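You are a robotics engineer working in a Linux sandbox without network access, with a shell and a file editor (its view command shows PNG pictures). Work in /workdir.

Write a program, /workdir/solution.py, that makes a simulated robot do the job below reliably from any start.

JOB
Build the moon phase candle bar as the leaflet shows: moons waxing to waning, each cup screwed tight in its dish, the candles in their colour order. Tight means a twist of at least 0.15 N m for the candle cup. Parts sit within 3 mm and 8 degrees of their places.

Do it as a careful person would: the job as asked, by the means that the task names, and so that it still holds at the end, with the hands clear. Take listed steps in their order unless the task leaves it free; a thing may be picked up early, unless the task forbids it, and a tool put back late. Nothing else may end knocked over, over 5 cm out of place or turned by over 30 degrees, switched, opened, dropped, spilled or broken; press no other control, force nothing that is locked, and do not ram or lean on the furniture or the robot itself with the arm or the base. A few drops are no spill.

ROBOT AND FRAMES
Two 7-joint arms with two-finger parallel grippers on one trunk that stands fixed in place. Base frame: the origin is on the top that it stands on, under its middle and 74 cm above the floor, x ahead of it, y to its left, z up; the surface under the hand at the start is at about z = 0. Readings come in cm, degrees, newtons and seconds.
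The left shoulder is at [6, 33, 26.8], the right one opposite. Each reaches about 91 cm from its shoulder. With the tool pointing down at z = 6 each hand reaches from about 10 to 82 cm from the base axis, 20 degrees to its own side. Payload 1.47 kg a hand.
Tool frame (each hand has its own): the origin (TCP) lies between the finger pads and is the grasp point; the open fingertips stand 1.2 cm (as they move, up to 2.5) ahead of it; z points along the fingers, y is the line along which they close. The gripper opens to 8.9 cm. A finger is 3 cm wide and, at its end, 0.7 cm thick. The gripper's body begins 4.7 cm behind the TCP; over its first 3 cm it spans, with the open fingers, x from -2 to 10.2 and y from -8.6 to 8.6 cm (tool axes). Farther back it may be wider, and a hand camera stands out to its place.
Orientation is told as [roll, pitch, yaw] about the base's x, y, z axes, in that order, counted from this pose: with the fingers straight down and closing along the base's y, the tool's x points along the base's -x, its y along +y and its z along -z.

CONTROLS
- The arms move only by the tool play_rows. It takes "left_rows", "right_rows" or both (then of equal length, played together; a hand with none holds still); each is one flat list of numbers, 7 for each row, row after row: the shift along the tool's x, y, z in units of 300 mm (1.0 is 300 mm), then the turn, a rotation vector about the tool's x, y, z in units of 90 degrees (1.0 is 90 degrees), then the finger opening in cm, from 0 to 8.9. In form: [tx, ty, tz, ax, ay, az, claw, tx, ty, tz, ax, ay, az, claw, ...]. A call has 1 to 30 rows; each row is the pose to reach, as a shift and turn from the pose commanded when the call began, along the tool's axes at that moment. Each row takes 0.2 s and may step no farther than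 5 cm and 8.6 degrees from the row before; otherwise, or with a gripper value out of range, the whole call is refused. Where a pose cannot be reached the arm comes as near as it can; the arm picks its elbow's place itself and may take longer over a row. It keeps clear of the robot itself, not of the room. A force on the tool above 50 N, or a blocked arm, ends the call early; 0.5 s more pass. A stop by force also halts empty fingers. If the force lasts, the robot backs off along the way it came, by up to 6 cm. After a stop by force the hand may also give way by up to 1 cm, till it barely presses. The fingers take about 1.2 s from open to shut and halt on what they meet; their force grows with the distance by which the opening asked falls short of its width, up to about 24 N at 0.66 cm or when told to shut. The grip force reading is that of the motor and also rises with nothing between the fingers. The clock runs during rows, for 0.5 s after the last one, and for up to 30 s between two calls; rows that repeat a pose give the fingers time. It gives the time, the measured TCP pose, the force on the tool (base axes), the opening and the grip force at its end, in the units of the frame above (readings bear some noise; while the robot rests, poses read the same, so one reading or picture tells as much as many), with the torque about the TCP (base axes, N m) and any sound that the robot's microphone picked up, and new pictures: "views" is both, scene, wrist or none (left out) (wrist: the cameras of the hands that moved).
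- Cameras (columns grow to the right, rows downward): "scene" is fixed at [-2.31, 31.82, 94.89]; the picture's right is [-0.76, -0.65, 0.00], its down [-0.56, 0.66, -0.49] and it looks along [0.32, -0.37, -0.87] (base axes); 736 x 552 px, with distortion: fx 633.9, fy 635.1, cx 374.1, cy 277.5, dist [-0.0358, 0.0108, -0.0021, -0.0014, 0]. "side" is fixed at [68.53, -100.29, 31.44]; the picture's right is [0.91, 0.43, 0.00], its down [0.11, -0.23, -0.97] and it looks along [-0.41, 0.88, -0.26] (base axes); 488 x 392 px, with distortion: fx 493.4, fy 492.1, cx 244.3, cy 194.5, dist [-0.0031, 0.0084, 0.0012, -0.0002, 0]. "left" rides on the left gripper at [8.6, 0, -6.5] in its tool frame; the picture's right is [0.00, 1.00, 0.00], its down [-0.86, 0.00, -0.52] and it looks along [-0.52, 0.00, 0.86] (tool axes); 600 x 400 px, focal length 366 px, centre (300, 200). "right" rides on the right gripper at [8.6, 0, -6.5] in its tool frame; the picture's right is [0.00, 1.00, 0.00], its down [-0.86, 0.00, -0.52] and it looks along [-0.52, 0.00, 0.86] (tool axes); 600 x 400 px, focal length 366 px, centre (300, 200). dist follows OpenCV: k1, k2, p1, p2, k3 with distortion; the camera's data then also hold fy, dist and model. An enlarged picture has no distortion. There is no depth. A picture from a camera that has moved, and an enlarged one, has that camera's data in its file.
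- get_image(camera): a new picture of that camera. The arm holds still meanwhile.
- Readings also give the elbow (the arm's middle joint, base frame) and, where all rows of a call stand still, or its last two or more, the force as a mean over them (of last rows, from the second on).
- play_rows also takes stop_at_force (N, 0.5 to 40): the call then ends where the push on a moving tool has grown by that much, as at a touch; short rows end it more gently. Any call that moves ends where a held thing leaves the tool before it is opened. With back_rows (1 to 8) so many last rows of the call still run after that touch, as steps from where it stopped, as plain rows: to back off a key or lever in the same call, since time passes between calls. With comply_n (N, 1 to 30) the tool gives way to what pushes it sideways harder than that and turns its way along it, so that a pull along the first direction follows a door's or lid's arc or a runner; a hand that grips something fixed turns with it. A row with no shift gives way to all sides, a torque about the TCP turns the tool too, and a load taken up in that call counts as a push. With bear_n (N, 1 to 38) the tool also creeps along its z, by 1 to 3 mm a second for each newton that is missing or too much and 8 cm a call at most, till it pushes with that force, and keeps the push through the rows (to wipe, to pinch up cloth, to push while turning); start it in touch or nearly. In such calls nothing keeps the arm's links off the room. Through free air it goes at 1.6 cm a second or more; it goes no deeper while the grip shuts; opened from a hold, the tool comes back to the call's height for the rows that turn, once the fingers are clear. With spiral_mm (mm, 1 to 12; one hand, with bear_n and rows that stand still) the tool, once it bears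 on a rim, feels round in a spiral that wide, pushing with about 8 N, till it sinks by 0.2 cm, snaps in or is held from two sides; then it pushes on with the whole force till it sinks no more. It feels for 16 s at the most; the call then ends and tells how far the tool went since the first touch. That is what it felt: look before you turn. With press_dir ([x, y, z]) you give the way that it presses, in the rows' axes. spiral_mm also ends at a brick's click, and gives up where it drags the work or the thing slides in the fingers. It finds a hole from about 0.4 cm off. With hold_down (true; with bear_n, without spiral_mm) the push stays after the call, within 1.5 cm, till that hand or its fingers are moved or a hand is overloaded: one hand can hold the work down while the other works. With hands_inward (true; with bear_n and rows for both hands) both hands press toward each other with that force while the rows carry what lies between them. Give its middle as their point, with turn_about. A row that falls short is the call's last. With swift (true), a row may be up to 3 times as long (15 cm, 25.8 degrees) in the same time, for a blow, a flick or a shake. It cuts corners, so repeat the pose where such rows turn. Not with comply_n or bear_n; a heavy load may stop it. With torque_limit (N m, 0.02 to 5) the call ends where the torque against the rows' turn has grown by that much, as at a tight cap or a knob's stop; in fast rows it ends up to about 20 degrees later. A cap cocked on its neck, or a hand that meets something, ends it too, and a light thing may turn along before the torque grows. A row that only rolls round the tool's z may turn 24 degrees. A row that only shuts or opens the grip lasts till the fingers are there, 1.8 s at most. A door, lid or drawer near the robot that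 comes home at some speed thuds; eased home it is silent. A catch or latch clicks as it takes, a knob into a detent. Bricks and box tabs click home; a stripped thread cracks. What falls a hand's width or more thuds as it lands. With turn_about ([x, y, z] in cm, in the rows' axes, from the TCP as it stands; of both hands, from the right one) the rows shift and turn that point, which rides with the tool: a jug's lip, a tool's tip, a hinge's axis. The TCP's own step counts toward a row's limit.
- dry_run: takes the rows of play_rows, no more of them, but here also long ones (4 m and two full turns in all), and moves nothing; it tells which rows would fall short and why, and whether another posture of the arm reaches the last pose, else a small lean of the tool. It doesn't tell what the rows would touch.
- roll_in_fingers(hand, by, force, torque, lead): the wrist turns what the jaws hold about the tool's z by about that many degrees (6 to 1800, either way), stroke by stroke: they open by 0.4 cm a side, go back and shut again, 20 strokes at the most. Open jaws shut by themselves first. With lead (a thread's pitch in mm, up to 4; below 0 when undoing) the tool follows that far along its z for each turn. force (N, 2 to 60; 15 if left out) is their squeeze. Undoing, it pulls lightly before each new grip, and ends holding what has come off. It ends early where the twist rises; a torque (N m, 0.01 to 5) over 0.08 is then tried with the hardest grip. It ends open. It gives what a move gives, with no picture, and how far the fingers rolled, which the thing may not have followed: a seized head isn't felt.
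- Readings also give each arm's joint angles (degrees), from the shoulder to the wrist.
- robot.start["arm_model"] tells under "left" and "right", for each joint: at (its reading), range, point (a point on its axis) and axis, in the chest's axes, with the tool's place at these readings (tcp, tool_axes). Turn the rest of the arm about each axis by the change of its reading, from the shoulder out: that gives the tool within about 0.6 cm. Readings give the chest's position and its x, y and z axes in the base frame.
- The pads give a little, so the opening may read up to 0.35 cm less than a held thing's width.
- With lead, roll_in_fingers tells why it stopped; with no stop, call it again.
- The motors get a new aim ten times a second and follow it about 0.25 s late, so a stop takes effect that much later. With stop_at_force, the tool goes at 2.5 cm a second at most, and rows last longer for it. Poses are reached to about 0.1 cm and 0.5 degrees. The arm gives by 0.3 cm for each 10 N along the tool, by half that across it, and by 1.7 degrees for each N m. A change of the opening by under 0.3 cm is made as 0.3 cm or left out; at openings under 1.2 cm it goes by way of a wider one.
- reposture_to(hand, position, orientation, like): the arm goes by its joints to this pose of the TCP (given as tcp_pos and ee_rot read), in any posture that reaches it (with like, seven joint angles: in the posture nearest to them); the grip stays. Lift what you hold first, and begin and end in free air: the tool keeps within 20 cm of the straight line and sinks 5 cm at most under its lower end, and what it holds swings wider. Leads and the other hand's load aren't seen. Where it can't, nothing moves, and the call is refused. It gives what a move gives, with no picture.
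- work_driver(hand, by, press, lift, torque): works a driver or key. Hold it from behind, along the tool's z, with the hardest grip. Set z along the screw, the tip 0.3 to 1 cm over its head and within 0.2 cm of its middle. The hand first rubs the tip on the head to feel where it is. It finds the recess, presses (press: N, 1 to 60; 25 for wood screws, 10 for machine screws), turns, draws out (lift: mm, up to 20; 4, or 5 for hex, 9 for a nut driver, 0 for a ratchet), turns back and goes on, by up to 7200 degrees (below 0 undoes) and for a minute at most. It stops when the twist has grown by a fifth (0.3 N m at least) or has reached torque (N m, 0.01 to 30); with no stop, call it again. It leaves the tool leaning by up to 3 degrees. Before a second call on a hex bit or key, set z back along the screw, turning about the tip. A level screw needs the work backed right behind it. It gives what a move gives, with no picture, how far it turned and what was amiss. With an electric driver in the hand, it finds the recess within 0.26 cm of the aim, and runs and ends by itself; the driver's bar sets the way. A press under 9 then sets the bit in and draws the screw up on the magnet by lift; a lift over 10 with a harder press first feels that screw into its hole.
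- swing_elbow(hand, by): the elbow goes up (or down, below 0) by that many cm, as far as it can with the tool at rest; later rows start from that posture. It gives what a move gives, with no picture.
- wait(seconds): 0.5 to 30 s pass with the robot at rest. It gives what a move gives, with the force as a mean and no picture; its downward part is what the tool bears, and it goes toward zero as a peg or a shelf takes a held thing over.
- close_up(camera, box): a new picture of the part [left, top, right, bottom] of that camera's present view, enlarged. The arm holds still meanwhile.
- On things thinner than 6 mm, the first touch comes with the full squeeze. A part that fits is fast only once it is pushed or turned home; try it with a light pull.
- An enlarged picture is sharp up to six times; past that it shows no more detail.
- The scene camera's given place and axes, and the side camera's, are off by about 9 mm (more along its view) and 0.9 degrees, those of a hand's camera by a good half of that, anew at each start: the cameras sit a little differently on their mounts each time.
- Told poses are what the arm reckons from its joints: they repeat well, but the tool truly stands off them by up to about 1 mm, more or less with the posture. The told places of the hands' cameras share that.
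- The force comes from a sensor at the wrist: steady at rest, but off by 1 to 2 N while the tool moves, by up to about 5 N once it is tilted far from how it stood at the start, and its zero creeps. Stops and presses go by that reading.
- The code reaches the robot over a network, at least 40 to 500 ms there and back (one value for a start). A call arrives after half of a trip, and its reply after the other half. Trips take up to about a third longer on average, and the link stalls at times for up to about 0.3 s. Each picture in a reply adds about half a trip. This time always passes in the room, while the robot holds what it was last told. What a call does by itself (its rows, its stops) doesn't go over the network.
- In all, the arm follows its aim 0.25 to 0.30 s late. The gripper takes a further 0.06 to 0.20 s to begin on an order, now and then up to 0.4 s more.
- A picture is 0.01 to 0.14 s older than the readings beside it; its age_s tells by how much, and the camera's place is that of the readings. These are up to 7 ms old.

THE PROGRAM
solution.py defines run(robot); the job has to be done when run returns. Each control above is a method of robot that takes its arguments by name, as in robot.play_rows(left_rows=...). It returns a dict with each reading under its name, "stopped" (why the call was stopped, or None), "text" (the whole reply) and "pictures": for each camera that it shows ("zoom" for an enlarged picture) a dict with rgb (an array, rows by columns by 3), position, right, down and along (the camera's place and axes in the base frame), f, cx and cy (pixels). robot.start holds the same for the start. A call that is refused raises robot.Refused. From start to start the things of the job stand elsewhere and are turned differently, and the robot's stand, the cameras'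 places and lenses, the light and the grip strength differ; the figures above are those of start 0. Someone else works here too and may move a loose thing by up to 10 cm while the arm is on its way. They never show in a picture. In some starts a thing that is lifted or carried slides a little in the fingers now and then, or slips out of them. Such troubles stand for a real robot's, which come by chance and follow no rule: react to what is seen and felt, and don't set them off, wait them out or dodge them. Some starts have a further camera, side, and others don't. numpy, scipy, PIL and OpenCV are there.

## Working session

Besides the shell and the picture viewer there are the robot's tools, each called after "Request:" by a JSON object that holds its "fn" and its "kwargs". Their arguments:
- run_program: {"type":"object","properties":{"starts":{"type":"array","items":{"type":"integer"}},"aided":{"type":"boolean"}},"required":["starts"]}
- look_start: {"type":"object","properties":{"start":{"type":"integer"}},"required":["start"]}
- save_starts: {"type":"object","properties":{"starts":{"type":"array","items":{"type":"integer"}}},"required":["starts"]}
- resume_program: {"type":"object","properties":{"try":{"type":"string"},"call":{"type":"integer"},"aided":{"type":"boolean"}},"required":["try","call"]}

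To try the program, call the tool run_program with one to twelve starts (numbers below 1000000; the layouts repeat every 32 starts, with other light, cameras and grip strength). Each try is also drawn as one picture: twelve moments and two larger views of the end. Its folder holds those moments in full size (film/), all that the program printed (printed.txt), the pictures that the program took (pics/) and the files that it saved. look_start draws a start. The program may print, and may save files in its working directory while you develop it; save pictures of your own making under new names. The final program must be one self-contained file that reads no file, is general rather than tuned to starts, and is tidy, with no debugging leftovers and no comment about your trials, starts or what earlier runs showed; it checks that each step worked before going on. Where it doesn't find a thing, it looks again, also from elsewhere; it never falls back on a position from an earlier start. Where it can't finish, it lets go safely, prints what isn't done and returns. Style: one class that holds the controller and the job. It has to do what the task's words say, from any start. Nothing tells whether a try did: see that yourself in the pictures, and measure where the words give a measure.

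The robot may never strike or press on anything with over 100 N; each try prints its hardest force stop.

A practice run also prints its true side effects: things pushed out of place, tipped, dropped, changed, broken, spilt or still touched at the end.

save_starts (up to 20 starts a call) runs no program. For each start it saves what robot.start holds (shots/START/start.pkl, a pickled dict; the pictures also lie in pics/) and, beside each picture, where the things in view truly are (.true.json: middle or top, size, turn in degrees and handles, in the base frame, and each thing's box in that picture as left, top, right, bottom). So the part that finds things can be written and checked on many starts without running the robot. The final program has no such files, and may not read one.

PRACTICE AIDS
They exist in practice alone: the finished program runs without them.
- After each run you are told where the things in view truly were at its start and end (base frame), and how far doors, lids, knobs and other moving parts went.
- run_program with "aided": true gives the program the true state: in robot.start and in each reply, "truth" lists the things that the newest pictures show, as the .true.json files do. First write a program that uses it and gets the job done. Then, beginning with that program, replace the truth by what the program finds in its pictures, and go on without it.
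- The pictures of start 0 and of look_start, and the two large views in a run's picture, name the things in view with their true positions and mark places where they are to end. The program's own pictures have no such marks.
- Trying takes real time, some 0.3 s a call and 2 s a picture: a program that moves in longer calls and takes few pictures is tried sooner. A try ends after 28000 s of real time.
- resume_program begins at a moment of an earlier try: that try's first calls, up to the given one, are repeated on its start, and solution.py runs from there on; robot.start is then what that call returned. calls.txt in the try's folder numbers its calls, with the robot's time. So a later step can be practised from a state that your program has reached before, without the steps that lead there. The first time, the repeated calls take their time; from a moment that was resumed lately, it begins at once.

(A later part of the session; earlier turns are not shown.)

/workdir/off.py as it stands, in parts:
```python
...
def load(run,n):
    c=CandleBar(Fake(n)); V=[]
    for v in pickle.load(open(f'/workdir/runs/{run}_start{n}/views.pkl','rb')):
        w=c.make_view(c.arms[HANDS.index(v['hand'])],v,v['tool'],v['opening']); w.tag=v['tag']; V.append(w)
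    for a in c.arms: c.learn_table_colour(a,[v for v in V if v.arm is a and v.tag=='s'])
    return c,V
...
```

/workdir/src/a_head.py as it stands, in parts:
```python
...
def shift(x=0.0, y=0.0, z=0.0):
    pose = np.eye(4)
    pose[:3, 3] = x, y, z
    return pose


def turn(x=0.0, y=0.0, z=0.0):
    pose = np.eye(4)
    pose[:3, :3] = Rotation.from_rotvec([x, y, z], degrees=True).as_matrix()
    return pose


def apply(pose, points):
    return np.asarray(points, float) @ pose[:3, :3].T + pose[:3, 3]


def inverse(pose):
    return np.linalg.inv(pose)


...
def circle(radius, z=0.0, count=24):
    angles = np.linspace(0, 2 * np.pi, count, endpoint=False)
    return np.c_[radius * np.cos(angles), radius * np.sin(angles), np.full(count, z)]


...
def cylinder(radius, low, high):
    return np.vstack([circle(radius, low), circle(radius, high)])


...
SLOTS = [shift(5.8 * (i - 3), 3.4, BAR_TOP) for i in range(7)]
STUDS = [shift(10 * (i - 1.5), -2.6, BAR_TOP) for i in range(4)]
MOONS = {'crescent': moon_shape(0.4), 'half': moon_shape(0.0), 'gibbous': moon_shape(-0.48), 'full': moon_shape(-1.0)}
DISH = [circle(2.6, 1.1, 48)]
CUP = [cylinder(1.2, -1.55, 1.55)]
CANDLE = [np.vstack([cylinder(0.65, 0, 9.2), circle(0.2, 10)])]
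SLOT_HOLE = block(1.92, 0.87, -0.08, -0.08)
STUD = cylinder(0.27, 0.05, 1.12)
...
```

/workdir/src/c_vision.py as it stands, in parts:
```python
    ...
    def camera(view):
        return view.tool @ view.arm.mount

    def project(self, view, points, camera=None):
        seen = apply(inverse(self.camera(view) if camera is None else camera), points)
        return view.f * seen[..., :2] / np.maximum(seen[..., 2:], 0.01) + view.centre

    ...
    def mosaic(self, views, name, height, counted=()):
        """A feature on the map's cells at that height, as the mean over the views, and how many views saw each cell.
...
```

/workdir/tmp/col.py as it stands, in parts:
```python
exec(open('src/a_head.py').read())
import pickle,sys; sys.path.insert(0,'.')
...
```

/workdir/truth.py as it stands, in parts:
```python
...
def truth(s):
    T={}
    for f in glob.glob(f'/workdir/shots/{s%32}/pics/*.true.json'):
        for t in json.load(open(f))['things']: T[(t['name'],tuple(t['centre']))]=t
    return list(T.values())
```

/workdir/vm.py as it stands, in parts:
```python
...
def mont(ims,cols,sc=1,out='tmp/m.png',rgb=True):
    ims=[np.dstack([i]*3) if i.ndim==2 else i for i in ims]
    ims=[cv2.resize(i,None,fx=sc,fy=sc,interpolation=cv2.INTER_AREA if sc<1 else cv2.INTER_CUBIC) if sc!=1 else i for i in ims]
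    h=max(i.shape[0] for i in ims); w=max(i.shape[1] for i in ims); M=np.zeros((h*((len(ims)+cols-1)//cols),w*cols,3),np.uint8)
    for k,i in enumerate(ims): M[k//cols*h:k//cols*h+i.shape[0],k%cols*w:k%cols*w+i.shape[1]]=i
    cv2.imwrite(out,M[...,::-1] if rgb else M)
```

```bash
cd /workdir; cat src/b_control.py
```

```text
class CandleBar:
    """The controller and the job."""

    def __init__(self, robot):
        self.robot = robot
        self.reading = robot.start
        self.arms = [self.describe_arm(name) for name in HANDS]
        self.uprights = [apply(shift(*arm.shoulder[:2]), cylinder(5, z, z + 6)) for arm in self.arms for z in range(1, 30, 6)]
        self.uprights += MAST
        self.bar = self.leaflet = None
        self.parts = []
        self.done = {}
        self.clutter = np.zeros(MAP_SHAPE, np.float32)
        self.levels = []
        self.map_obstacles()

    # ------------------------------------------------------------------ kinematics

    def describe_arm(self, name):
        model = self.reading['arm_model'][name]
        chest, tool = shift(*self.reading['chest position']), shift(*model['tcp'])
        chest[:3, :3] = np.transpose(self.reading['chest axes'])
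        tool[:3, :3] = np.transpose(model['tool_axes'])
        axes = np.array(model['axis']) @ chest[:3, :3].T
        arm = SimpleNamespace(name=name, axes=axes / np.linalg.norm(axes, axis=1, keepdims=True),
                              points=apply(chest, model['point']), at=np.array(model['at']),
                              limits=np.array(model['range']), tool=chest @ tool, mount=CAMERA_MOUNT,
                              claw=8.9, load=None, parked=False)
        arm.shoulder = arm.points[0]
        arm.side = np.sign(arm.shoulder[1])
        arm.aim = self.pose(arm)
        return arm

    def pose(self, arm):
        pose = shift(*self.reading[arm.name + '_tcp_pos'])
        pose[:3, :3] = Rotation.from_euler('xyz', self.reading[arm.name + '_ee_rot'], degrees=True).as_matrix()
        return pose @ TOOL_DOWN

    def joints(self, arm):
        return np.array(self.reading[arm.name + '_joint angles'], float)

    def width(self, arm):
        return self.reading[arm.name + '_grip_width']

    def forward(self, arm, joints):
        """Tool poses, joint axes and joint points for rows of joint angles."""
        carried = np.tile(np.eye(4), (len(joints), 1, 1))
        axes, points = [], []
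        for axis, point, angle in zip(arm.axes, arm.points, np.radians(joints - arm.at).T):
            axes.append(carried[:, :3, :3] @ axis)
            points.append(carried[:, :3, :3] @ point + carried[:, :3, 3])
            carried[:, :3, :3] = carried[:, :3, :3] @ Rotation.from_rotvec(angle[:, None] * axis).as_matrix()
            carried[:, :3, 3] = points[-1] - carried[:, :3, :3] @ point
        return carried @ arm.tool, np.stack(axes, 1), np.stack(points, 1)

    def solve(self, arm, goals, seeds):
        """Joint angles near the seeds that reach the goal poses, and by how much they miss them."""
        joints = seeds.copy()
        for step in range(32):
            tools, axes, points = self.forward(arm, joints)
            error = np.c_[goals[:, :3, 3] - tools[:, :3, 3], 25 * np.radians(rotvec(goals @ inverse(tools)))]
            jacobian = np.concatenate([np.cross(axes, tools[:, None, :3, 3] - points), 25 * axes], 2)
            excess = joints - np.clip(joints, arm.limits[:, 0] + 8, arm.limits[:, 1] - 8)
            stiff, pull = 300 * (excess != 0), np.array([0, 0, 1, 0, 0.3, 0, 0]) * (step < 24)
            matrix = jacobian @ jacobian.transpose(0, 2, 1) + np.eye(7) * (1 + pull + stiff)[:, None]
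            push = jacobian @ error[..., None] + np.radians(pull * (seeds - joints) - stiff * excess)[..., None]
            change = np.degrees(np.linalg.solve(matrix, push)[..., 0])
            joints += change * 15 / np.maximum(15, abs(change).max(1, keepdims=True))
        return joints, np.linalg.norm(error, axis=1)

    def seeds(self, arm, goals, flip):
        """Elbow-up postures; a flipped wrist (1 or -1) reaches close to the arm's own column."""
        sense = np.sign(arm.axes[0, 2])
        heading = bearing(goals[:, :3, 3] - arm.shoulder)
        camera = bearing(goals[:, :3, 1]) + 90
        seeds = np.tile([0.0, -12, 0, 150, 165 * flip, -32 if flip else 40, 0], (len(goals), 1))
        seeds[:, 0] = sense * heading
        seeds[:, 6] = wrap(sense * (heading - camera) - seeds[:, 4])
        return seeds

    # ------------------------------------------------------------------ obstacles

    @staticmethod
    def cells(points):
        """Row and column of the map cells under these points."""
        index = np.rint((np.asarray(points)[..., :2] - MAP_ORIGIN) / CELL).astype(int)
        return np.clip(index[..., 0], 0, MAP_SHAPE[0] - 1), np.clip(index[..., 1], 0, MAP_SHAPE[1] - 1)

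    def paint(self, chart, points, value):
        """Fills the hull of the points in a map."""
        corners = np.stack(self.cells(points)[::-1], -1).astype(np.int32)
        cv2.fillConvexPoly(chart, cv2.convexHull(corners), float(value))

    def map_obstacles(self, without=()):
        """Keeps, for each height that occurs, the distance to the nearest thing at least that high."""
        solids = [(apply(shift(*arm.shoulder[:2]), circle(6.5)), 2.2) for arm in self.arms]
        solids += [(lattice((-9, 6.7), (-3.5, 3.5), (0, 0), 20), 9), (circle(5.2), 9),
                   (lattice((-20, 1.5), (-2, 2), (0, 0), 30), 90)]
        heights = self.clutter.copy()
        for points, height in sorted(solids + self.solids(without), key=lambda solid: solid[1]):
            self.paint(heights, points, height)
        heights = np.maximum(heights, self.clutter)
        self.levels = [(height, CELL * cv2.distanceTransform(np.uint8(heights < height), cv2.DIST_L2, 5))
                       for height in np.unique(heights)[1:]]

    def room(self, spheres):
        """The gaps between spheres and the things on the table."""
        row, column = self.cells(spheres)
        gaps = np.full(row.shape, np.inf)
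        for height, distance in self.levels:
            gaps = np.minimum(gaps, np.hypot(distance[row, column], np.maximum(spheres[..., 2] - height, 0)))
        return np.minimum(gaps, np.where(spheres[..., 3] > 0.3, spheres[..., 2], np.inf)) - spheres[..., 3]

    def link_spheres(self, arm, joints):
        """Spheres over the upper arm, and over the forearm and the wrist."""
        tools, axes, points = self.forward(arm, joints)
        shoulder, elbow, wrist, flange = points[:, 0], points[:, 3], points[:, 5], points[:, 6]

        def chain(start, end, count, radius):
            centres = np.linspace(start, end, count, axis=1)
            return np.concatenate([centres, np.full((*centres.shape[:2], 1), radius)], 2)

        upper = [chain(shoulder, shoulder - 6 * arm.side * axes[:, 1], 2, 5.5), chain(shoulder, elbow, 6, 5.5)]
        lower = [chain(elbow, wrist, 7, 5.5), chain(flange + 10 * (flange - tools[:, :3, 3]) / 15.3, flange, 4, 4.7)]
        return np.concatenate(upper, 1), np.concatenate(lower, 1)

    @staticmethod
    def carried_spheres(tools, spheres):
        centres = spheres[:, :3] @ tools[:, :3, :3].transpose(0, 2, 1) + tools[:, None, :3, 3]
        return np.concatenate([centres, np.broadcast_to(spheres[:, 3:], (*centres.shape[:2], 1))], 2)

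    def clearance(self, arm, joints, spheres, other_too=False):
        """For each posture, the least gap of the arm and the tool's spheres to the table's things and the robot."""
        def gaps(ours, theirs):
            distance = np.linalg.norm(ours[:, :, None, :3] - theirs[:, None, :, :3], axis=3)
            return (distance - ours[:, :, None, 3] - theirs[:, None, :, 3]).min((1, 2))

        hand = self.carried_spheres(self.forward(arm, joints)[0], spheres)
        upper, lower = self.link_spheres(arm, joints)
        other = self.other(arm)
        fixed = [[*each.shoulder[:2], z, 5.0] for each in self.arms for z in range(3, 24, 4)]
        fixed += [[*other.shoulder + [0, 0, z], 13.0] for z in (0, 10)]
        if other_too:
            posture = self.joints(other)[None]
            fixed += list(np.concatenate(self.link_spheres(other, posture), 1)[0])
            fixed += [[*point, 7.0] for point in apply(self.pose(other), [[0, 0, -3], [6, 0, -8], [0, 0, -10]])]
        moving = np.concatenate([hand[:, ::7], lower], 1)
        return np.min([self.room(np.concatenate([hand, lower, upper[:, 4:]], 1)).min(1),
                       gaps(moving, np.array(fixed)[None]), gaps(hand[:, ::7], upper),
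                       gaps(lower[:, -4:], upper[:, :5])], 0)

    def other(self, arm):
        return self.arms[arm is self.arms[0]]

    def plan(self, arm, routes, opening, margin=0.1):
        """The cost and the first posture of each route, a list of poses whose last is the tightest."""
        routes, spheres = np.array(routes), hand_spheres(opening)
        costs, postures = np.full(len(routes), np.inf), np.zeros((len(routes), 7))
        gaps = np.min([self.room(self.carried_spheres(poses, spheres)).min(1) for poses in routes.swapaxes(0, 1)], 0)
        reach = np.linalg.norm(routes[:, -1, :2, 3] - arm.shoulder[:2], axis=1)
        for flip in (0, 1, -1):
            open_ = np.flatnonzero((gaps > margin) & (reach < (27 if flip else 88)))
            if not len(open_):
                continue
            joints, cost = self.seeds(arm, routes[open_, -1], flip), np.zeros(len(open_))
            for poses in routes[open_].swapaxes(0, 1)[::-1]:
                before = joints
                joints, miss = self.solve(arm, poses, joints)
                gap = self.clearance(arm, joints, spheres)
                strain = (((joints[:, 2] / 70) ** 2 + (joints[:, 6] / 160) ** 6 + np.maximum(0, 3 - joints[:, 3] / 20))
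                          + 1.5 * abs(flip) + 3 * np.maximum(0, 1 - (gap - margin) / 2.5) ** 2)
                jump = cost.any() and abs(joints - before)[:, 3:6].max(1) > 70
                cost = np.maximum(cost, np.where((miss < 0.08) & (gap > margin) & ~np.asarray(jump), strain + 1e-6, np.inf))
            better = cost < costs[open_]
            costs[open_[better]], postures[open_[better]] = cost[better], joints[better]
        return costs, postures

    # ------------------------------------------------------------------ motion

    def call(self, control, **arguments):
        reply = getattr(self.robot, control)(**arguments)
        if 'left_tcp_pos' in reply:
            self.reading = reply
        return reply

    def rows(self, arm, goal, step, hold=0):
        way = inverse(arm.aim) @ goal
        offset, rotation = way[:3, 3], rotvec(way)
        count = int(np.clip(np.ceil(max(np.linalg.norm(offset) / step, np.linalg.norm(rotation) / 8)), 1, 30 - hold))
        shares = np.minimum(np.arange(1, count + hold + 1) / count, 1)
        flat = [float(value) for share in shares for value in (*offset * share / 30, *rotation * share / 90, arm.claw)]
        return {arm.name + '_rows': flat}

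    def move(self, arm, goal, step=3.0, hold=0, **options):
        """Goes straight to the goal; tells whether something stopped the move."""
        stopped = self.call('play_rows', **self.rows(arm, goal, step, hold), **options)['stopped']
        astray = np.linalg.norm(self.pose(arm)[:3, 3] - goal[:3, 3]) > 1.0
        arm.aim = self.pose(arm) if stopped or astray else goal
        return bool(stopped) or astray

    def rise(self, arm, height, **options):
        return self.move(arm, shift(z=height) @ arm.aim, **options)

    def grip(self, arm, opening):
        arm.claw = opening
        self.move(arm, arm.aim)
        return self.width(arm)

    def reposture(self, arm, goal, joints):
        angles = Rotation.from_matrix((goal @ TOOL_DOWN)[:3, :3]).as_euler('xyz', degrees=True)
        try:
            reply = self.call('reposture_to', hand=arm.name, position=goal[:3, 3].tolist(),
                              orientation=angles.tolist(), like=joints.tolist())
        except self.robot.Refused:
            return False
        arm.aim = goal
        if reply['stopped'] or np.linalg.norm(self.pose(arm)[:3, 3] - goal[:3, 3]) > 1.0:
            arm.aim = self.pose(arm)
            raise Setback('the arm was stopped on its way')
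        return True

    def find_way(self, arm, joints):
        """Postures to pass through, the given one last, so that the arm and its load stay clear."""
        spheres = hand_spheres(self.width(arm))
        if arm.load:
            spheres = np.vstack([spheres, self.load_spheres(arm)])
        ends = np.array([self.joints(arm), joints])
        tools = self.forward(arm, ends)[0]
        ways = [[]]
        for height in (22, 32):
            raised = tools.copy()
            raised[:, 2, 3] = np.maximum(raised[:, 2, 3] + 3, height)
            first, last = self.solve(arm, raised, ends)[0]
            ways += [[first], [last], [first, last]]
        tucked = [np.array([q[0] + q[2], -25, 0, 115, 0, 90, wrap(q[4] + q[6])]) for q in ends]
        ways += [[first, tucked[0], last], [first, tucked[1], last], [first, *tucked, last]]
        wanted = min(2.0, self.clearance(arm, ends, spheres, True).min() - 0.2)
        best, best_gap = None, min(0.0, wanted - 0.3)
        for way in ways:
            stops = [ends[0], *way, joints]
            path = np.vstack([np.linspace(a, b, int(abs(b - a).max() / 3) + 2) for a, b in zip(stops, stops[1:])])
            gap = self.clearance(arm, path, spheres, True).min()
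            if gap > best_gap:
                best, best_gap = stops[1:], gap
            if gap >= wanted - 1e-6:
                break
        if best is None:
            raise Setback('there is no free way')
        return best

    def travel(self, arm, goal, joints):
        """Takes the arm through free air to the goal, in the posture given."""
        if not self.other(arm).parked and arm.parked:
            self.park(self.other(arm))
        arm.parked = False
        stops = self.find_way(arm, joints)
        for stop in stops:
            pose = goal if stop is stops[-1] else self.forward(arm, stop[None])[0][0]
            if self.reposture(arm, pose, stop):
                continue
            between = np.linspace(self.joints(arm), stop, 5)[1:]
            for part, posture in zip([*self.forward(arm, between[:-1])[0], pose], between):
                if not self.reposture(arm, part, posture):
                    raise Setback('the arm cannot get there')

    def go(self, arm, goal):
        costs, postures = self.plan(arm, [[goal]], self.width(arm))
        if costs[0] == np.inf:
            raise Setback('a pose is out of reach')
        self.travel(arm, goal, postures[0])

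    def around(self, arm, heading, reach, height, tilt=0.0):
        """A pose at that reach from the arm's column; the heading counts outward from straight ahead."""
        azimuth = arm.side * heading
        return hand_pose(apply(shift(*arm.shoulder[:2]) @ turn(z=azimuth), [reach, 0, height]), azimuth, tilt)

    def park(self, arm):
        arm.parked = False
        self.go(arm, self.around(arm, 70, 36, 36))
        arm.parked = True
```

```bash
cd /workdir; cat src/c_vision.py; cat off.py; cat dev/t2.py; cat truth.py; cat vm.py
```

```text
    # ------------------------------------------------------------------ pictures

    def look(self, arm):
        picture = self.call('get_image', camera=arm.name)['pictures'][arm.name]
        return self.make_view(arm, picture, self.pose(arm), self.width(arm))

    def make_view(self, arm, picture, tool, opening):
        return SimpleNamespace(arm=arm, tool=tool, opening=opening, rgb=picture['rgb'], f=picture['f'],
                               centre=np.array([picture['cx'], picture['cy']]) - 0.5, cache={})

    @staticmethod
    def camera(view):
        return view.tool @ view.arm.mount

    def project(self, view, points, camera=None):
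        seen = apply(inverse(self.camera(view) if camera is None else camera), points)
        return view.f * seen[..., :2] / np.maximum(seen[..., 2:], 0.01) + view.centre

    def locate(self, view, pixel, height):
        """Where the ray through a pixel meets that height."""
        camera = self.camera(view)
        ray = camera[:3, :3] @ [*(pixel - view.centre), view.f]
        return camera[:3, 3] + ray * (height - camera[2, 3]) / ray[2]

    @staticmethod
    def chroma(view):
        """Red and blue against green, as logarithms."""
        logs = np.log(cv2.GaussianBlur(view.rgb.astype(np.float32), (0, 0), 0.8) + 4)
        return logs[..., 0] - logs[..., 1], logs[..., 2] - logs[..., 1]

    def learn_table_colour(self, arm, views):
        red, blue = np.concatenate([np.array(self.chroma(view))[:, :260] for view in views], 1)
        counts, reds, blues = np.histogram2d(red.ravel(), blue.ravel(), [np.arange(0.08, 0.5, 0.01), np.arange(-0.18, 0.2, 0.01)])
        i, j = np.unravel_index(cv2.GaussianBlur(counts, (0, 0), 2).argmax(), counts.shape)
        arm.table_colour = np.float32([reds[i], blues[j]])

    def feature(self, view, name):
        """How much each pixel looks like that, from 0 to 1; colours are taken relative to the table's."""
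        if name not in view.cache:
            red, blue = np.array(self.chroma(view)) - view.arm.table_colour[:, None, None]
            light = cv2.GaussianBlur(view.rgb.astype(np.float32).mean(2), (0, 0), 0.6) / 255
            makers = {
                'table': lambda: ramp(red, -0.14, -0.08) * ramp(red, 0.32, 0.24) * ramp(abs(blue), 0.14, 0.07),
                'grey': lambda: ramp(red, -0.04, -0.18) * ramp(red, -0.45, -0.35) * ramp(abs(blue), 0.25, 0.15),
                'wood': lambda: ramp(light, 0.55, 0.4) * ramp(blue, -0.02, -0.1) * ramp(blue, -0.6, -0.45),
                'gold': lambda: ramp(blue, -0.4, -0.8) * ramp(red, -0.35, -0.2) * ramp(red, 0.7, 0.5),
                'brass': lambda: ramp(blue, -0.15, -0.55) * ramp(red, -0.35, -0.2),
                'yellow': lambda: ramp(blue, -0.55, -1.1) * ramp(red, -0.35, -0.2) * ramp(red, 0.3, 0.15),
                'green': lambda: ramp(red, -0.2, -0.5) * ramp(blue, 0.1, -0.1),
                'red': lambda: ramp(red, 0.3, 0.8),
                'blue': lambda: ramp(blue, 0.08, 0.35),
                'dark': lambda: 1 - 2 * light,
                'light': lambda: 2 * light}
            view.cache[name] = makers[name]().astype(np.float32)
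        return view.cache[name]

    def render(self, view, pose, shape, size=None, corner=(0, 0)):
        """The silhouette of a shape, which is a list of convex pieces."""
        mask = np.zeros(view.rgb.shape[:2] if size is None else size, np.uint8)
        for piece in shape:
            points = apply(pose, piece)
            if apply(inverse(self.camera(view)), points)[:, 2].min() < 1:
                continue
            pixels = np.clip(self.project(view, points) - corner, -4000, 4000)
            cv2.fillConvexPoly(mask, cv2.convexHull(np.int32(np.rint(16 * pixels))), 1, cv2.LINE_8, 4)
        return mask

    def visible(self, view):
        """The pixels that the robot does not cover."""
        if view.cache.get('mount') is not view.arm.mount:
            hidden = self.render(view, view.tool, [lattice(*box, 1000) for box in finger_boxes(view.opening)])
            slack = 41 if view.arm.mount is CAMERA_MOUNT else 9
            hidden = cv2.dilate(hidden, np.ones((slack, slack))) | self.render(view, np.eye(4), self.uprights)
            view.cache.update(mount=view.arm.mount, visible=np.float32(1 - hidden))
        return view.cache['visible']

    @staticmethod
    def sample(image, pixels):
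        pixels = np.float32(np.clip(pixels, -100, 2000))
        return cv2.remap(image, pixels[..., 0], pixels[..., 1], cv2.INTER_LINEAR, borderValue=0)

    def mosaic(self, views, name, height, counted=()):
        """A feature on the map's cells at that height, as the mean over the views, and how many views saw each cell.

        The counted parts are taken to have the feature.
        """
        rows, columns = np.indices(MAP_SHAPE)
        points = np.dstack([MAP_ORIGIN[0] + CELL * rows, MAP_ORIGIN[1] + CELL * columns, np.full(MAP_SHAPE, height)])
        total, count = np.zeros(MAP_SHAPE, np.float32), np.zeros(MAP_SHAPE, np.float32)
        for view in views:
            pixels = self.project(view, points)
            seen = self.sample(self.visible(view), pixels)
            image = self.feature(view, name)
            for part in counted:
                image = np.maximum(image, cv2.dilate(self.render(view, part.pose, part.body), np.ones((9, 9))))
            total += seen * self.sample(image, pixels)
            count += seen
        return total / np.maximum(count, 0.5), count

    # ------------------------------------------------------------------ fitting shapes

    def edge_marks(self, view, pose, piece, name, reach):
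        """Points on a convex piece's outline, the pixels where the picture shows them, and the outline's normals."""
        corners = self.project(view, apply(pose, piece))
        order = cv2.convexHull(np.float32(corners), returnPoints=False)[:, 0]
        starts, ends = piece[order], piece[np.roll(order, -1)]
        ways = corners[np.roll(order, -1)] - corners[order]
        lengths = np.linalg.norm(ways, axis=1) + 1e-9
        travelled = np.r_[0, np.cumsum(np.minimum(lengths, 3000))]
        spots = np.arange(1.5, travelled[-1], max(3, travelled[-1] / 200))
        side = np.searchsorted(travelled, spots) - 1
        share = (spots - travelled[side]) / np.diff(travelled)[side]
        points = starts[side] + share[:, None] * (ends - starts)[side]
        normals = (ways[:, ::-1] * [1, -1] / lengths[:, None])[side]
        pixels = self.project(view, apply(pose, points))
        steps = np.arange(-reach - 1, reach + 1.01, 0.5)
        across = pixels[:, None] + steps[:, None] * normals[:, None]
        if not len(points):
            return points, pixels, normals, np.zeros(0, bool)
        profile = self.sample(self.feature(view, name), across)
        drop = profile[:, :-4] - profile[:, 4:]
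        peak = drop[:, 1:-1].argmax(1) + 1
        before, top, after = (drop[np.arange(len(peak)), peak + i] for i in (-1, 0, 1))
        offset = steps[peak + 2] + 0.25 * np.clip((before - after) / (before - 2 * top + after - 1e-6), -2, 2)
        shown = (self.sample(self.visible(view), across).min(1) > 0.9) & (apply(pose, points)[:, 2] > 0.03)
        sharp = (top > (0.06 if name in ('dark', 'light') else 0.15)) & (top >= before) & (top >= after)
        return points[shown], (pixels + offset[:, None] * normals)[shown], normals[shown], sharp[shown]

    def align(self, views, pose, pieces, reaches, slack=(1, 1, 0, 0, 0, 10), calibrate=False):
        """Fits a pose to the edges of (piece, feature) pairs; gives it and the share of the edges that agree.

        slack bounds the shifts and turns along the pose's axes. With calibrate, the camera's mount is fitted too.
        """
        arm = views[0].arm
        slack = np.r_[slack, np.repeat([0.5, 0.15], 3) * calibrate]
        free = np.flatnonzero(slack)
        start, mount, state = pose, arm.mount, np.zeros(len(free))

        def changed(values):
            change = np.zeros(12)
            change[free] = values
            return start @ shift(*change[:3]) @ turn(*change[3:6]), mount @ shift(*change[6:9]) @ turn(*change[9:])

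        def misfits(values, marks):
            moved, mounted = changed(values)
            return np.concatenate([((self.project(view, apply(moved, points), view.tool @ mounted if calibrate else None)
                                     - pixels) * normals).sum(1) for view, (points, pixels, normals) in zip(views, marks)])

        for reach in reaches:
            found = [[np.concatenate(column) for column in
                      zip(*[self.edge_marks(view, pose, piece, name, reach) for piece, name in pieces])] for view in views]
            marks = [[column[each[3]] for column in each[:3]] for each in found]
            state = least_squares(lambda values: np.r_[misfits(values, marks), values / slack[free]], state,
                                  loss='cauchy' if reach < 4 else 'soft_l1', f_scale=0.25 * reach, max_nfev=8).x
            pose = changed(state)[0]
            if calibrate:
                arm.mount = changed(state)[1]
        return pose, (abs(misfits(state, marks)) < 1.2).sum() / max(30, sum(len(each[3]) for each in found))

    def match(self, view, pose, shape, name, radius):
        """Slides a shape over the picture, up to that far; gives the best contrast (0 to 1) and the pose there."""
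        points = apply(pose, np.vstack(shape))
        middle, pixels = points.mean(0), self.project(view, points)
        scale = view.f / np.linalg.norm(middle - self.camera(view)[:3, 3])
        rim, reach = max(2, round(0.35 * scale)), round(radius * scale)
        corner = np.floor(pixels.min(0)).astype(int) - rim - 2
        size = np.ceil(pixels.max(0)).astype(int) + rim + 3 - corner
        if size.max() > 700 or abs(corner).max() > 900:
            return 0.0, pose
        inside = self.render(view, pose, shape, size[::-1], corner)
        outside = cv2.dilate(inside, cv2.getStructuringElement(cv2.MORPH_ELLIPSE, (2 * rim + 1,) * 2)) - inside
        window = np.float32([[1, 0, reach - corner[0]], [0, 1, reach - corner[1]]])
        seen, image = (cv2.warpAffine(each, window, tuple(int(n) for n in size + 2 * reach), flags=cv2.INTER_NEAREST)
                       for each in (self.visible(view), self.feature(view, name)))
        within, beside = (cv2.matchTemplate(image * seen, mask, cv2.TM_CCORR)
                          / np.maximum(cv2.matchTemplate(seen, mask, cv2.TM_CCORR), least * mask.sum() + 1)
                          for mask, least in ((np.float32(inside), 0.6), (np.float32(outside), 0.3)))
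        _, score, _, best = cv2.minMaxLoc(within - beside)
        moved = self.locate(view, self.project(view, middle) + best - reach, middle[2])
        return score, shift(*(moved - middle)) @ pose

    # ------------------------------------------------------------------ the bar and the cameras

    def bar_pieces(self):
        pieces = [(block(42, 12, 0, BAR_TOP), 'dark')]
        pieces += [(apply(slot, SLOT_HOLE), 'dark') for i, slot in enumerate(SLOTS) if ('moon', i) not in self.done]
        pieces += [(apply(stud, STUD), 'gold') for i, stud in enumerate(STUDS) if ('cup', i) not in self.done]
        return pieces + [(apply(stud, DISH[0]), 'light') for i, stud in enumerate(STUDS) if ('dish', i) in self.done]

    @staticmethod
    def spot(yaws, layers):
        """The flat pose at which (map, region) pairs agree best; a region tells which local x, y belong to it."""
        offsets = np.dstack([*(np.indices((101, 101)) - 50) * 2 * CELL, np.zeros((101, 101))])
        best = 0.0, np.eye(4)
        for yaw in yaws:
            x, y, _ = apply(turn(z=-yaw), offsets).transpose(2, 0, 1)
            response = np.mean([cv2.filter2D(chart[::2, ::2], -1, np.float32(region(x, y) / region(x, y).sum()))
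                                for chart, region in layers], 0)
            _, score, _, (column, row) = cv2.minMaxLoc(response)
            if score > best[0]:
                best = score, shift(*MAP_ORIGIN + 2 * CELL * np.array([row, column])) @ turn(z=yaw)
        return best

    def spot_bar(self, views):
        """A dark oblong with the table round it; it may come out turned end for end."""
        contrast = self.mosaic(views, 'wood', BAR_TOP)[0] - self.mosaic(views, 'table', BAR_TOP)[0]
        return self.spot(range(0, 180, 2), [
            (contrast, lambda x, y: (abs(x) < 21) & (abs(y) < 6)),
            (-contrast, lambda x, y: abs(np.maximum(abs(x) - 21, abs(y) - 6) - 1) < 1)])

    def spot_leaflet(self, views):
        """The middle of the leaflet's lower edge, with x pointing the way it leans."""
        contrast = self.mosaic(views, 'grey', 0)[0] - self.mosaic(views, 'table', 0)[0]
        return self.spot(range(-60, 61, 2), [
            (contrast, lambda x, y: (abs(x - 2) < 2) & (abs(y) < 21)),
            (-contrast, lambda x, y: (abs(x + 1) < 1) & (abs(y) < 21)),
            (-contrast, lambda x, y: (abs(x - 1) < 1) & (abs(abs(y) - 22) < 1))])

    def orient_bar(self, views, pose):
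        """Of the two ways round, the one that puts the slots on the dark spots."""
        def darkness(candidate):
            spots = apply(candidate, [slot[:3, 3] for slot in SLOTS])[None]
            total = 0.0
            for view in views:
                pixels = self.project(view, spots)
                light = self.feature(view, 'light')
                hollow = cv2.morphologyEx(light, cv2.MORPH_BLACKHAT, np.ones((25, 25)))
                total += (self.sample(cv2.dilate(hollow, np.ones((9, 9))), pixels) * self.sample(self.visible(view), pixels)).sum()
            return total

        return max(pose, pose @ turn(z=180), key=darkness)

    def calibrate(self, views, pose):
        """Fits the mount of the camera that took these views, and the bar's pose with it."""
        pose, _ = self.align(views, pose, self.bar_pieces()[:1], (30, 18, 10, 6), (3, 3, 0, 0, 0, 10), True)
        return self.align(views, self.orient_bar(views, pose), self.bar_pieces(), (6, 4, 3, 2, 2), calibrate=True)
import glob,pickle,sys,time,os
sys.path.insert(0,'/workdir')
src=''.join(open(f).read() for f in sorted(glob.glob('/workdir/src/[a-z]_*.py')))
open('/workdir/tmp/built.py','w').write(src)
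exec(compile(src,'/workdir/tmp/built.py','exec'))
from truth import truth
from vm import mont
np.set_printoptions(precision=2,suppress=True,linewidth=200)
if not hasattr(CandleBar,'solids'): CandleBar.solids=lambda s,w:[]
class Fake:
    Refused=Exception
    def __init__(s,n): s.start=pickle.load(open(f'/workdir/shots/{n%32}/start.pkl','rb'))
def load(run,n):
    c=CandleBar(Fake(n)); V=[]
    for v in pickle.load(open(f'/workdir/runs/{run}_start{n}/views.pkl','rb')):
        w=c.make_view(c.arms[HANDS.index(v['hand'])],v,v['tool'],v['opening']); w.tag=v['tag']; V.append(w)
    for a in c.arms: c.learn_table_colour(a,[v for v in V if v.arm is a and v.tag=='s'])
    return c,V
def yaw(p): return bearing(p[:3,0])
def draw(c,v,pose,pieces,im=None,col=(0,255,0),sc=1):
    im=cv2.resize(v.rgb,None,fx=sc,fy=sc,interpolation=cv2.INTER_CUBIC) if im is None else im
    for p in pieces:
        p=p[0] if isinstance(p,tuple) else p
        uv=np.clip((c.project(v,apply(pose,p))+.5)*sc-.5,-4000,4000)
        cv2.polylines(im,[cv2.convexHull(np.int32(uv*16))],True,col,1,cv2.LINE_AA,4)
    return im

    def solids(self, without): return []

import pickle, time
def run(robot):
    c = CandleBar(robot); out = []
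    c.clutter[:] = 12; c.clutter[int(72/CELL):] = 30; c.map_obstacles()
    b = [t for t in robot.start['truth'] if t['name'] == 'candle bar'][0] if not isinstance(robot.start['truth'], dict) else [t for t in robot.start['truth']['things'] if t['name'] == 'candle bar'][0]
    bar = shift(*b['centre'][:2]) @ turn(z=b['yaw'])
    def snap(arm, tag):
        p = robot.get_image(camera=arm.name)['pictures'][arm.name]
        out.append(dict(rgb=p['rgb'], f=p['f'], cx=p['cx'], cy=p['cy'], tool=c.pose(arm), hand=arm.name, opening=c.width(arm), tag=tag))
    c.park(c.arms[1])
    for arm in c.arms:
        for heading in (65, 25, -15, -55):
            try: c.go(arm, c.around(arm, heading, 44, 42, 18)); snap(arm, 's')
            except Setback as e: print(heading, e)
        for k in range(8):
            az = k * 45 * 3 % 360 * 0 + (k * 45 - 157) 
            spots = [apply(bar, [x, 0, (15, 28)[k % 2]]) for x in (-12, -6, 0, 6, 12)]
            routes = [[hand_pose(p, az + bearing(bar[:3, 3] - arm.shoulder))] for p in spots]
            cost, q = c.plan(arm, routes, 8.9); cost += .1 * abs(np.arange(5) - (1, 3, 3, 1)[k % 4]); i = cost.argmin()
            if cost[i] == np.inf: print('no', arm.name, k); continue
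            try: c.travel(arm, routes[i][0], q[i]); snap(arm, 'c')
            except Setback as e: print(k, e)
        c.park(arm)
    pickle.dump(out, open('views.pkl', 'wb'))
import json, numpy as np, glob
def truth(s):
    T={}
    for f in glob.glob(f'/workdir/shots/{s%32}/pics/*.true.json'):
        for t in json.load(open(f))['things']: T[(t['name'],tuple(t['centre']))]=t
    return list(T.values())
import sys,pickle,cv2,numpy as np
def mont(ims,cols,sc=1,out='tmp/m.png',rgb=True):
    ims=[np.dstack([i]*3) if i.ndim==2 else i for i in ims]
    ims=[cv2.resize(i,None,fx=sc,fy=sc,interpolation=cv2.INTER_AREA if sc<1 else cv2.INTER_CUBIC) if sc!=1 else i for i in ims]
    h=max(i.shape[0] for i in ims); w=max(i.shape[1] for i in ims); M=np.zeros((h*((len(ims)+cols-1)//cols),w*cols,3),np.uint8)
    for k,i in enumerate(ims): M[k//cols*h:k//cols*h+i.shape[0],k%cols*w:k%cols*w+i.shape[1]]=i
    cv2.imwrite(out,M[...,::-1] if rgb else M)
```

View /workdir/start0/pics/000_scene.png

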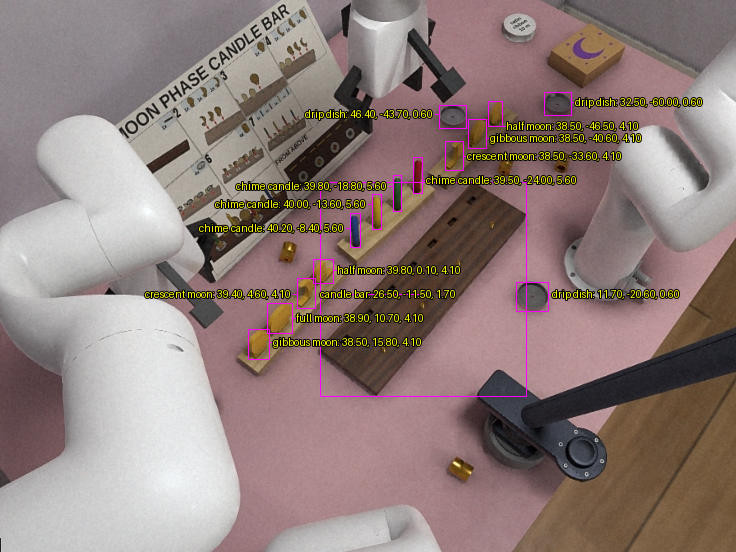

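```bash
cd /workdir; ls runs; ls shots; python -c "
from truth import truth
for t in truth(0): print(t)
"; ls runs/015_start0; ls tmp | head -80
```

```text
003_start0
004_start0
005_start0
006_start0
007_start0
008_start0
009_start0
010_start0
011_start0
012_start0
013_start0
014_start13
015_start0
015_start1
015_start11
015_start13
015_start16
015_start2
015_start3
015_start4
016_start13
017_start13
018_start0
019_start0
0
1
10
11
12
13
14
15
16
17
18
19
2
20
21
3
4
5
6
7
8
9
{'name': 'candle bar', 'centre': [26.5, -11.5, 1.7], 'size': [42.0, 11.6, 3.4], 'yaw': -88.0, 'tilt': 0, 'foot_top_z': [0.0, 3.4]}
{'name': 'crescent moon', 'centre': [39.4, 4.6, 4.1], 'size': [3.9, 1.0, 6.4], 'yaw': -85.0, 'tilt': 0, 'foot_top_z': [0.9, 7.3], 'box': [45, 70, 118, 101]}
{'name': 'half moon', 'centre': [38.5, -46.5, 4.1], 'size': [3.9, 1.0, 6.4], 'yaw': 90.0, 'tilt': 0, 'foot_top_z': [0.9, 7.3]}
{'name': 'gibbous moon', 'centre': [38.5, 15.8, 4.1], 'size': [3.9, 1.0, 6.4], 'yaw': -85.0, 'tilt': 0, 'foot_top_z': [0.9, 7.3], 'box': [194, 58, 251, 88]}
{'name': 'full moon', 'centre': [38.9, 10.7, 4.1], 'size': [5.0, 1.0, 6.4], 'yaw': -85.0, 'tilt': 0, 'foot_top_z': [0.9, 7.3], 'box': [119, 64, 190, 94]}
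{'name': 'gibbous moon', 'centre': [38.5, -40.6, 4.1], 'size': [3.9, 1.0, 6.4], 'yaw': -90.0, 'tilt': 0, 'foot_top_z': [0.9, 7.3]}
{'name': 'half moon', 'centre': [39.8, 0.1, 4.1], 'size': [3.9, 1.0, 6.4], 'yaw': 95.0, 'tilt': 0, 'foot_top_z': [0.9, 7.3], 'box': [0, 76, 52, 106]}
{'name': 'crescent moon', 'centre': [38.5, -33.6, 4.1], 'size': [3.9, 1.0, 6.4], 'yaw': -90.0, 'tilt': 0, 'foot_top_z': [0.9, 7.3]}
{'name': 'drip dish', 'centre': [38.8, 28.7, 0.6], 'size': [5.2, 5.2, 1.1], 'yaw': -113.0, 'tilt': 0, 'foot_top_z': [0.0, 1.1], 'box': [350, 34, 413, 99]}
{'name': 'drip dish', 'centre': [11.7, -20.6, 0.6], 'size': [5.2, 5.2, 1.1], 'yaw': -16.0, 'tilt': 0, 'foot_top_z': [0.0, 1.1]}
{'name': 'drip dish', 'centre': [46.4, -43.7, 0.6], 'size': [5.2, 5.2, 1.1], 'yaw': 52.0, 'tilt': 0, 'foot_top_z': [0.0, 1.1]}
{'name': 'drip dish', 'centre': [32.5, -60.0, 0.6], 'size': [5.2, 5.2, 1.1], 'yaw': 168.0, 'tilt': 0, 'foot_top_z': [0.0, 1.1]}
{'name': 'chime candle', 'centre': [39.8, -18.8, 5.6], 'size': [1.3, 1.3, 10.0], 'yaw': -92.0, 'tilt': 0, 'foot_top_z': [0.6, 10.6]}
{'name': 'chime candle', 'centre': [40.0, -13.6, 5.6], 'size': [1.3, 1.3, 10.0], 'yaw': -92.0, 'tilt': 0, 'foot_top_z': [0.6, 10.6]}
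{'name': 'chime candle', 'centre': [39.5, -24.0, 5.6], 'size': [1.3, 1.3, 10.0], 'yaw': -92.0, 'tilt': 0, 'foot_top_z': [0.6, 10.6]}
{'name': 'chime candle', 'centre': [40.2, -8.4, 5.6], 'size': [1.3, 1.3, 10.0], 'yaw': -92.0, 'tilt': 0, 'foot_top_z': [0.6, 10.6]}
calls.txt
film
film.png
pics
printed.txt
solution.py
views.pkl
built.py
cal.pkl
col.py
g0.png
g2.png
g4.png
gz0.png
gz1.png
gz2.png
gz3.png
gz4.png
gz5.png
k.py
m.png
m1.png
m2.png
o1.py
o2.py
o3.py
scene0.png
scene1.png
scene2.png
scene3.png
```

```bash
cd /workdir; cat tmp/o3.py; cat > tmp/a.py <<'E'
exec(open('/workdir/off.py').read())
c,V=load('015',0)
mont([v.rgb for v in V if v.tag=='s'],3,0.9)
E
python tmp/a.py
```

```text
exec(open('off.py').read())
cal=pickle.load(open('tmp/cal.pkl','rb'))
ims=[]
for n in (0,1,2,3,4,11,13,16):
    c,V=load('015',n)
    print(n,'raw %.2f'%c.spot_leaflet([v for v in V if v.tag=='s'])[0],end=' ')
    for a in c.arms:
        if (n,a.name) in cal: a.mount,Q=cal[n,a.name]
    sc,P=c.spot_leaflet(V); print('%.2f'%sc,P[:2,3],yaw(P))
    if n==3:
        face=lambda t,S:np.array([[0,-21,0],[0,21,0],[S*np.sin(t),21,S*np.cos(t)],[S*np.sin(t),-21,S*np.cos(t)]])
        for k in (5,6,2): ims.append(draw(c,V[k],P,[face(np.radians(30),33)]))
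        for k in (11,12,17,18,20,22): ims.append(draw(c,V[k],np.eye(4),[u for u in c.uprights if apply(inverse(c.camera(V[k])),u)[:,2].min()>1]))
mont(ims,3)
```

View /workdir/tmp/m.png

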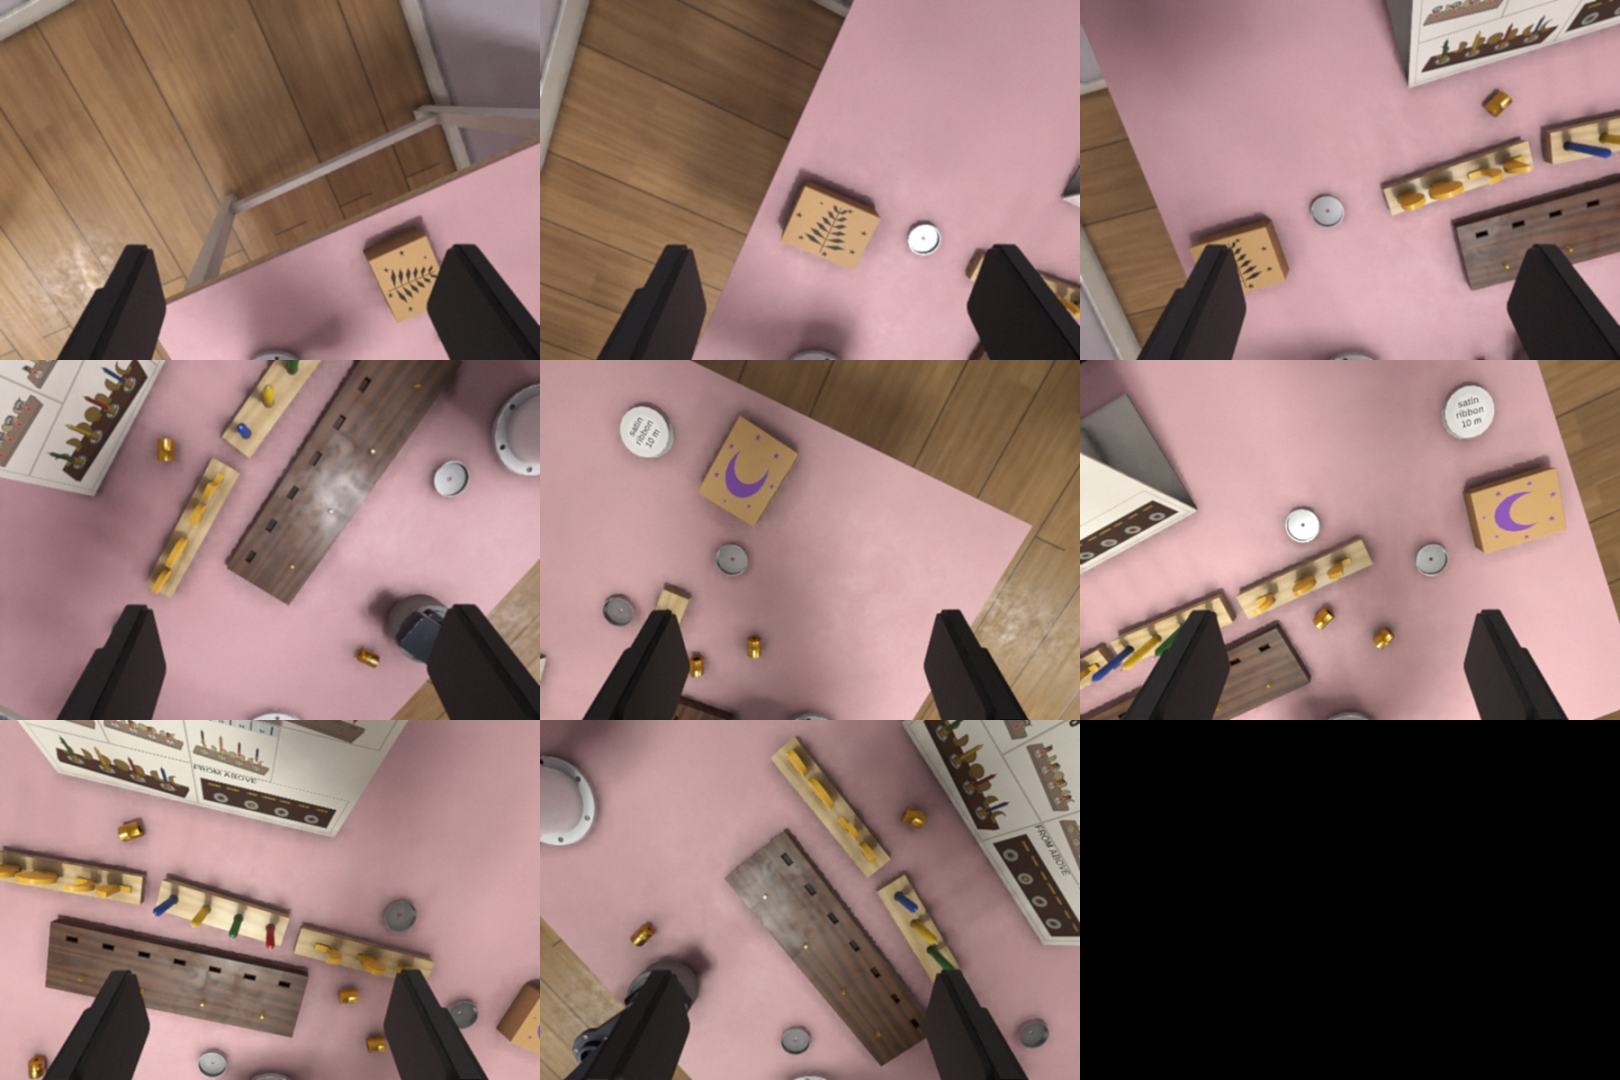

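```bash
cd /workdir; python - <<'E'
s=open('src/a_head.py').read()
s=s.replace('''DISH = [circle(2.6, 1.1, 48)]
CUP = [cylinder(1.2, -1.55, 1.55)]
CANDLE = [np.vstack([cylinder(0.65, 0, 9.2), circle(0.2, 10)])]
''','''DISH_RIM = circle(2.6, 1.1, 48)
BODIES = {'dish': [np.vstack([circle(2.6, 0, 48), DISH_RIM])], 'cup': [cylinder(1.2, -1.55, 1.55)],
          'candle': [np.vstack([cylinder(0.65, 0, 9.2), circle(0.2, 10)])], **MOONS}
COLOURS = ('green', 'yellow', 'red', 'blue')
PHASES = ('crescent', 'half', 'gibbous', 'full', 'gibbous', 'half', 'crescent')
''')
s+='''

def make_part(kind, sort, pose):
    """A moon's sort is its phase and a candle's its colour. A cup's z points to its socket."""
    return SimpleNamespace(kind=kind, sort=sort, pose=pose, body=BODIES[sort if kind == 'moon' else kind],
                           colour={'dish': 'grey', 'candle': sort}.get(kind, 'gold'), score=0.0)


def moved(part, pose):
    return make_part(part.kind, part.sort, pose)


def middle(part):
    points = apply(part.pose, np.vstack(part.body))
    return (points.min(0) + points.max(0)) / 2


PLACES = {('moon', i): make_part('moon', PHASES[i], SLOTS[i] @ turn(z=180 * (i > 3))) for i in range(7)}
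PLACES.update({('dish', i): make_part('dish', None, STUDS[i]) for i in range(4)})
PLACES.update({('cup', i): make_part('cup', None, STUDS[i] @ shift(z=1.84)) for i in range(4)})
PLACES.update({('candle', i): make_part('candle', COLOURS[i], STUDS[i] @ shift(z=1.68)) for i in range(4)})
'''
open('src/a_head.py','w').write(s)
s=open('src/c_vision.py').read()
s=s.replace("DISH[0]","DISH_RIM")
s=s.replace('''        mask = np.zeros(view.rgb.shape[:2] if size is None else size, np.uint8)
        for piece in shape:
            points = apply(pose, piece)
            if apply(inverse(self.camera(view)), points)[:, 2].min() < 1:
                continue
            pixels = np.clip(self.project(view, points) - corner, -4000, 4000)
            cv2.fillConvexPoly(mask, cv2.convexHull(np.int32(np.rint(16 * pixels))), 1, cv2.LINE_8, 4)
        return mask
''','''        mask = np.zeros(view.rgb.shape[:2] if size is None else size, np.uint8)
        to_camera = inverse(self.camera(view)) @ pose
        for piece in shape:
            points = apply(to_camera, piece)
            if points[:, 2].min() > 1:
                pixels = np.clip(view.f * points[:, :2] / points[:, 2:] + view.centre - corner, -4000, 4000)
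                cv2.fillConvexPoly(mask, cv2.convexHull(np.int32(np.rint(16 * pixels))), 1, cv2.LINE_8, 4)
        return mask
''')
s=s.replace("(abs(x - 2) < 2) & (abs(y) < 21)","(abs(x - 2) < 2) & (abs(y) < 19.3)").replace("(abs(x + 1) < 1) & (abs(y) < 21)","(abs(x + 1) < 1) & (abs(y) < 19.3)").replace("abs(abs(y) - 22) < 1","abs(abs(y) - 20.5) < 1")
open('src/c_vision.py','w').write(s)
E
cat > tmp/a.py <<'E'
exec(open('/workdir/off.py').read())
cal=pickle.load(open('tmp/cal.pkl','rb'))
ims=[]
for n in (0,3):
    c,V=load('015',n)
    for a in c.arms:
        if (n,a.name) in cal: a.mount,c.bar=cal[n,a.name]
    t=time.time()
    g=c.mosaic(V,'gold',1.2)[0]; g2=np.mean([c.mosaic(V,'gold',z)[0] for z in (2.4,4,5.5)],0); gr=c.mosaic(V,'grey',1.1)[0]; tb,cnt=c.mosaic(V,'table',1.5)
    print(time.time()-t)
    for m in (g,g2,gr): ims.append(np.uint8(np.clip(m,0,1)*255)[60:360,80:720][::-1,::-1])
mont(ims,2,1.3)
E
python tmp/a.py
```

```text
1.884141445159912
1.547579050064087
```

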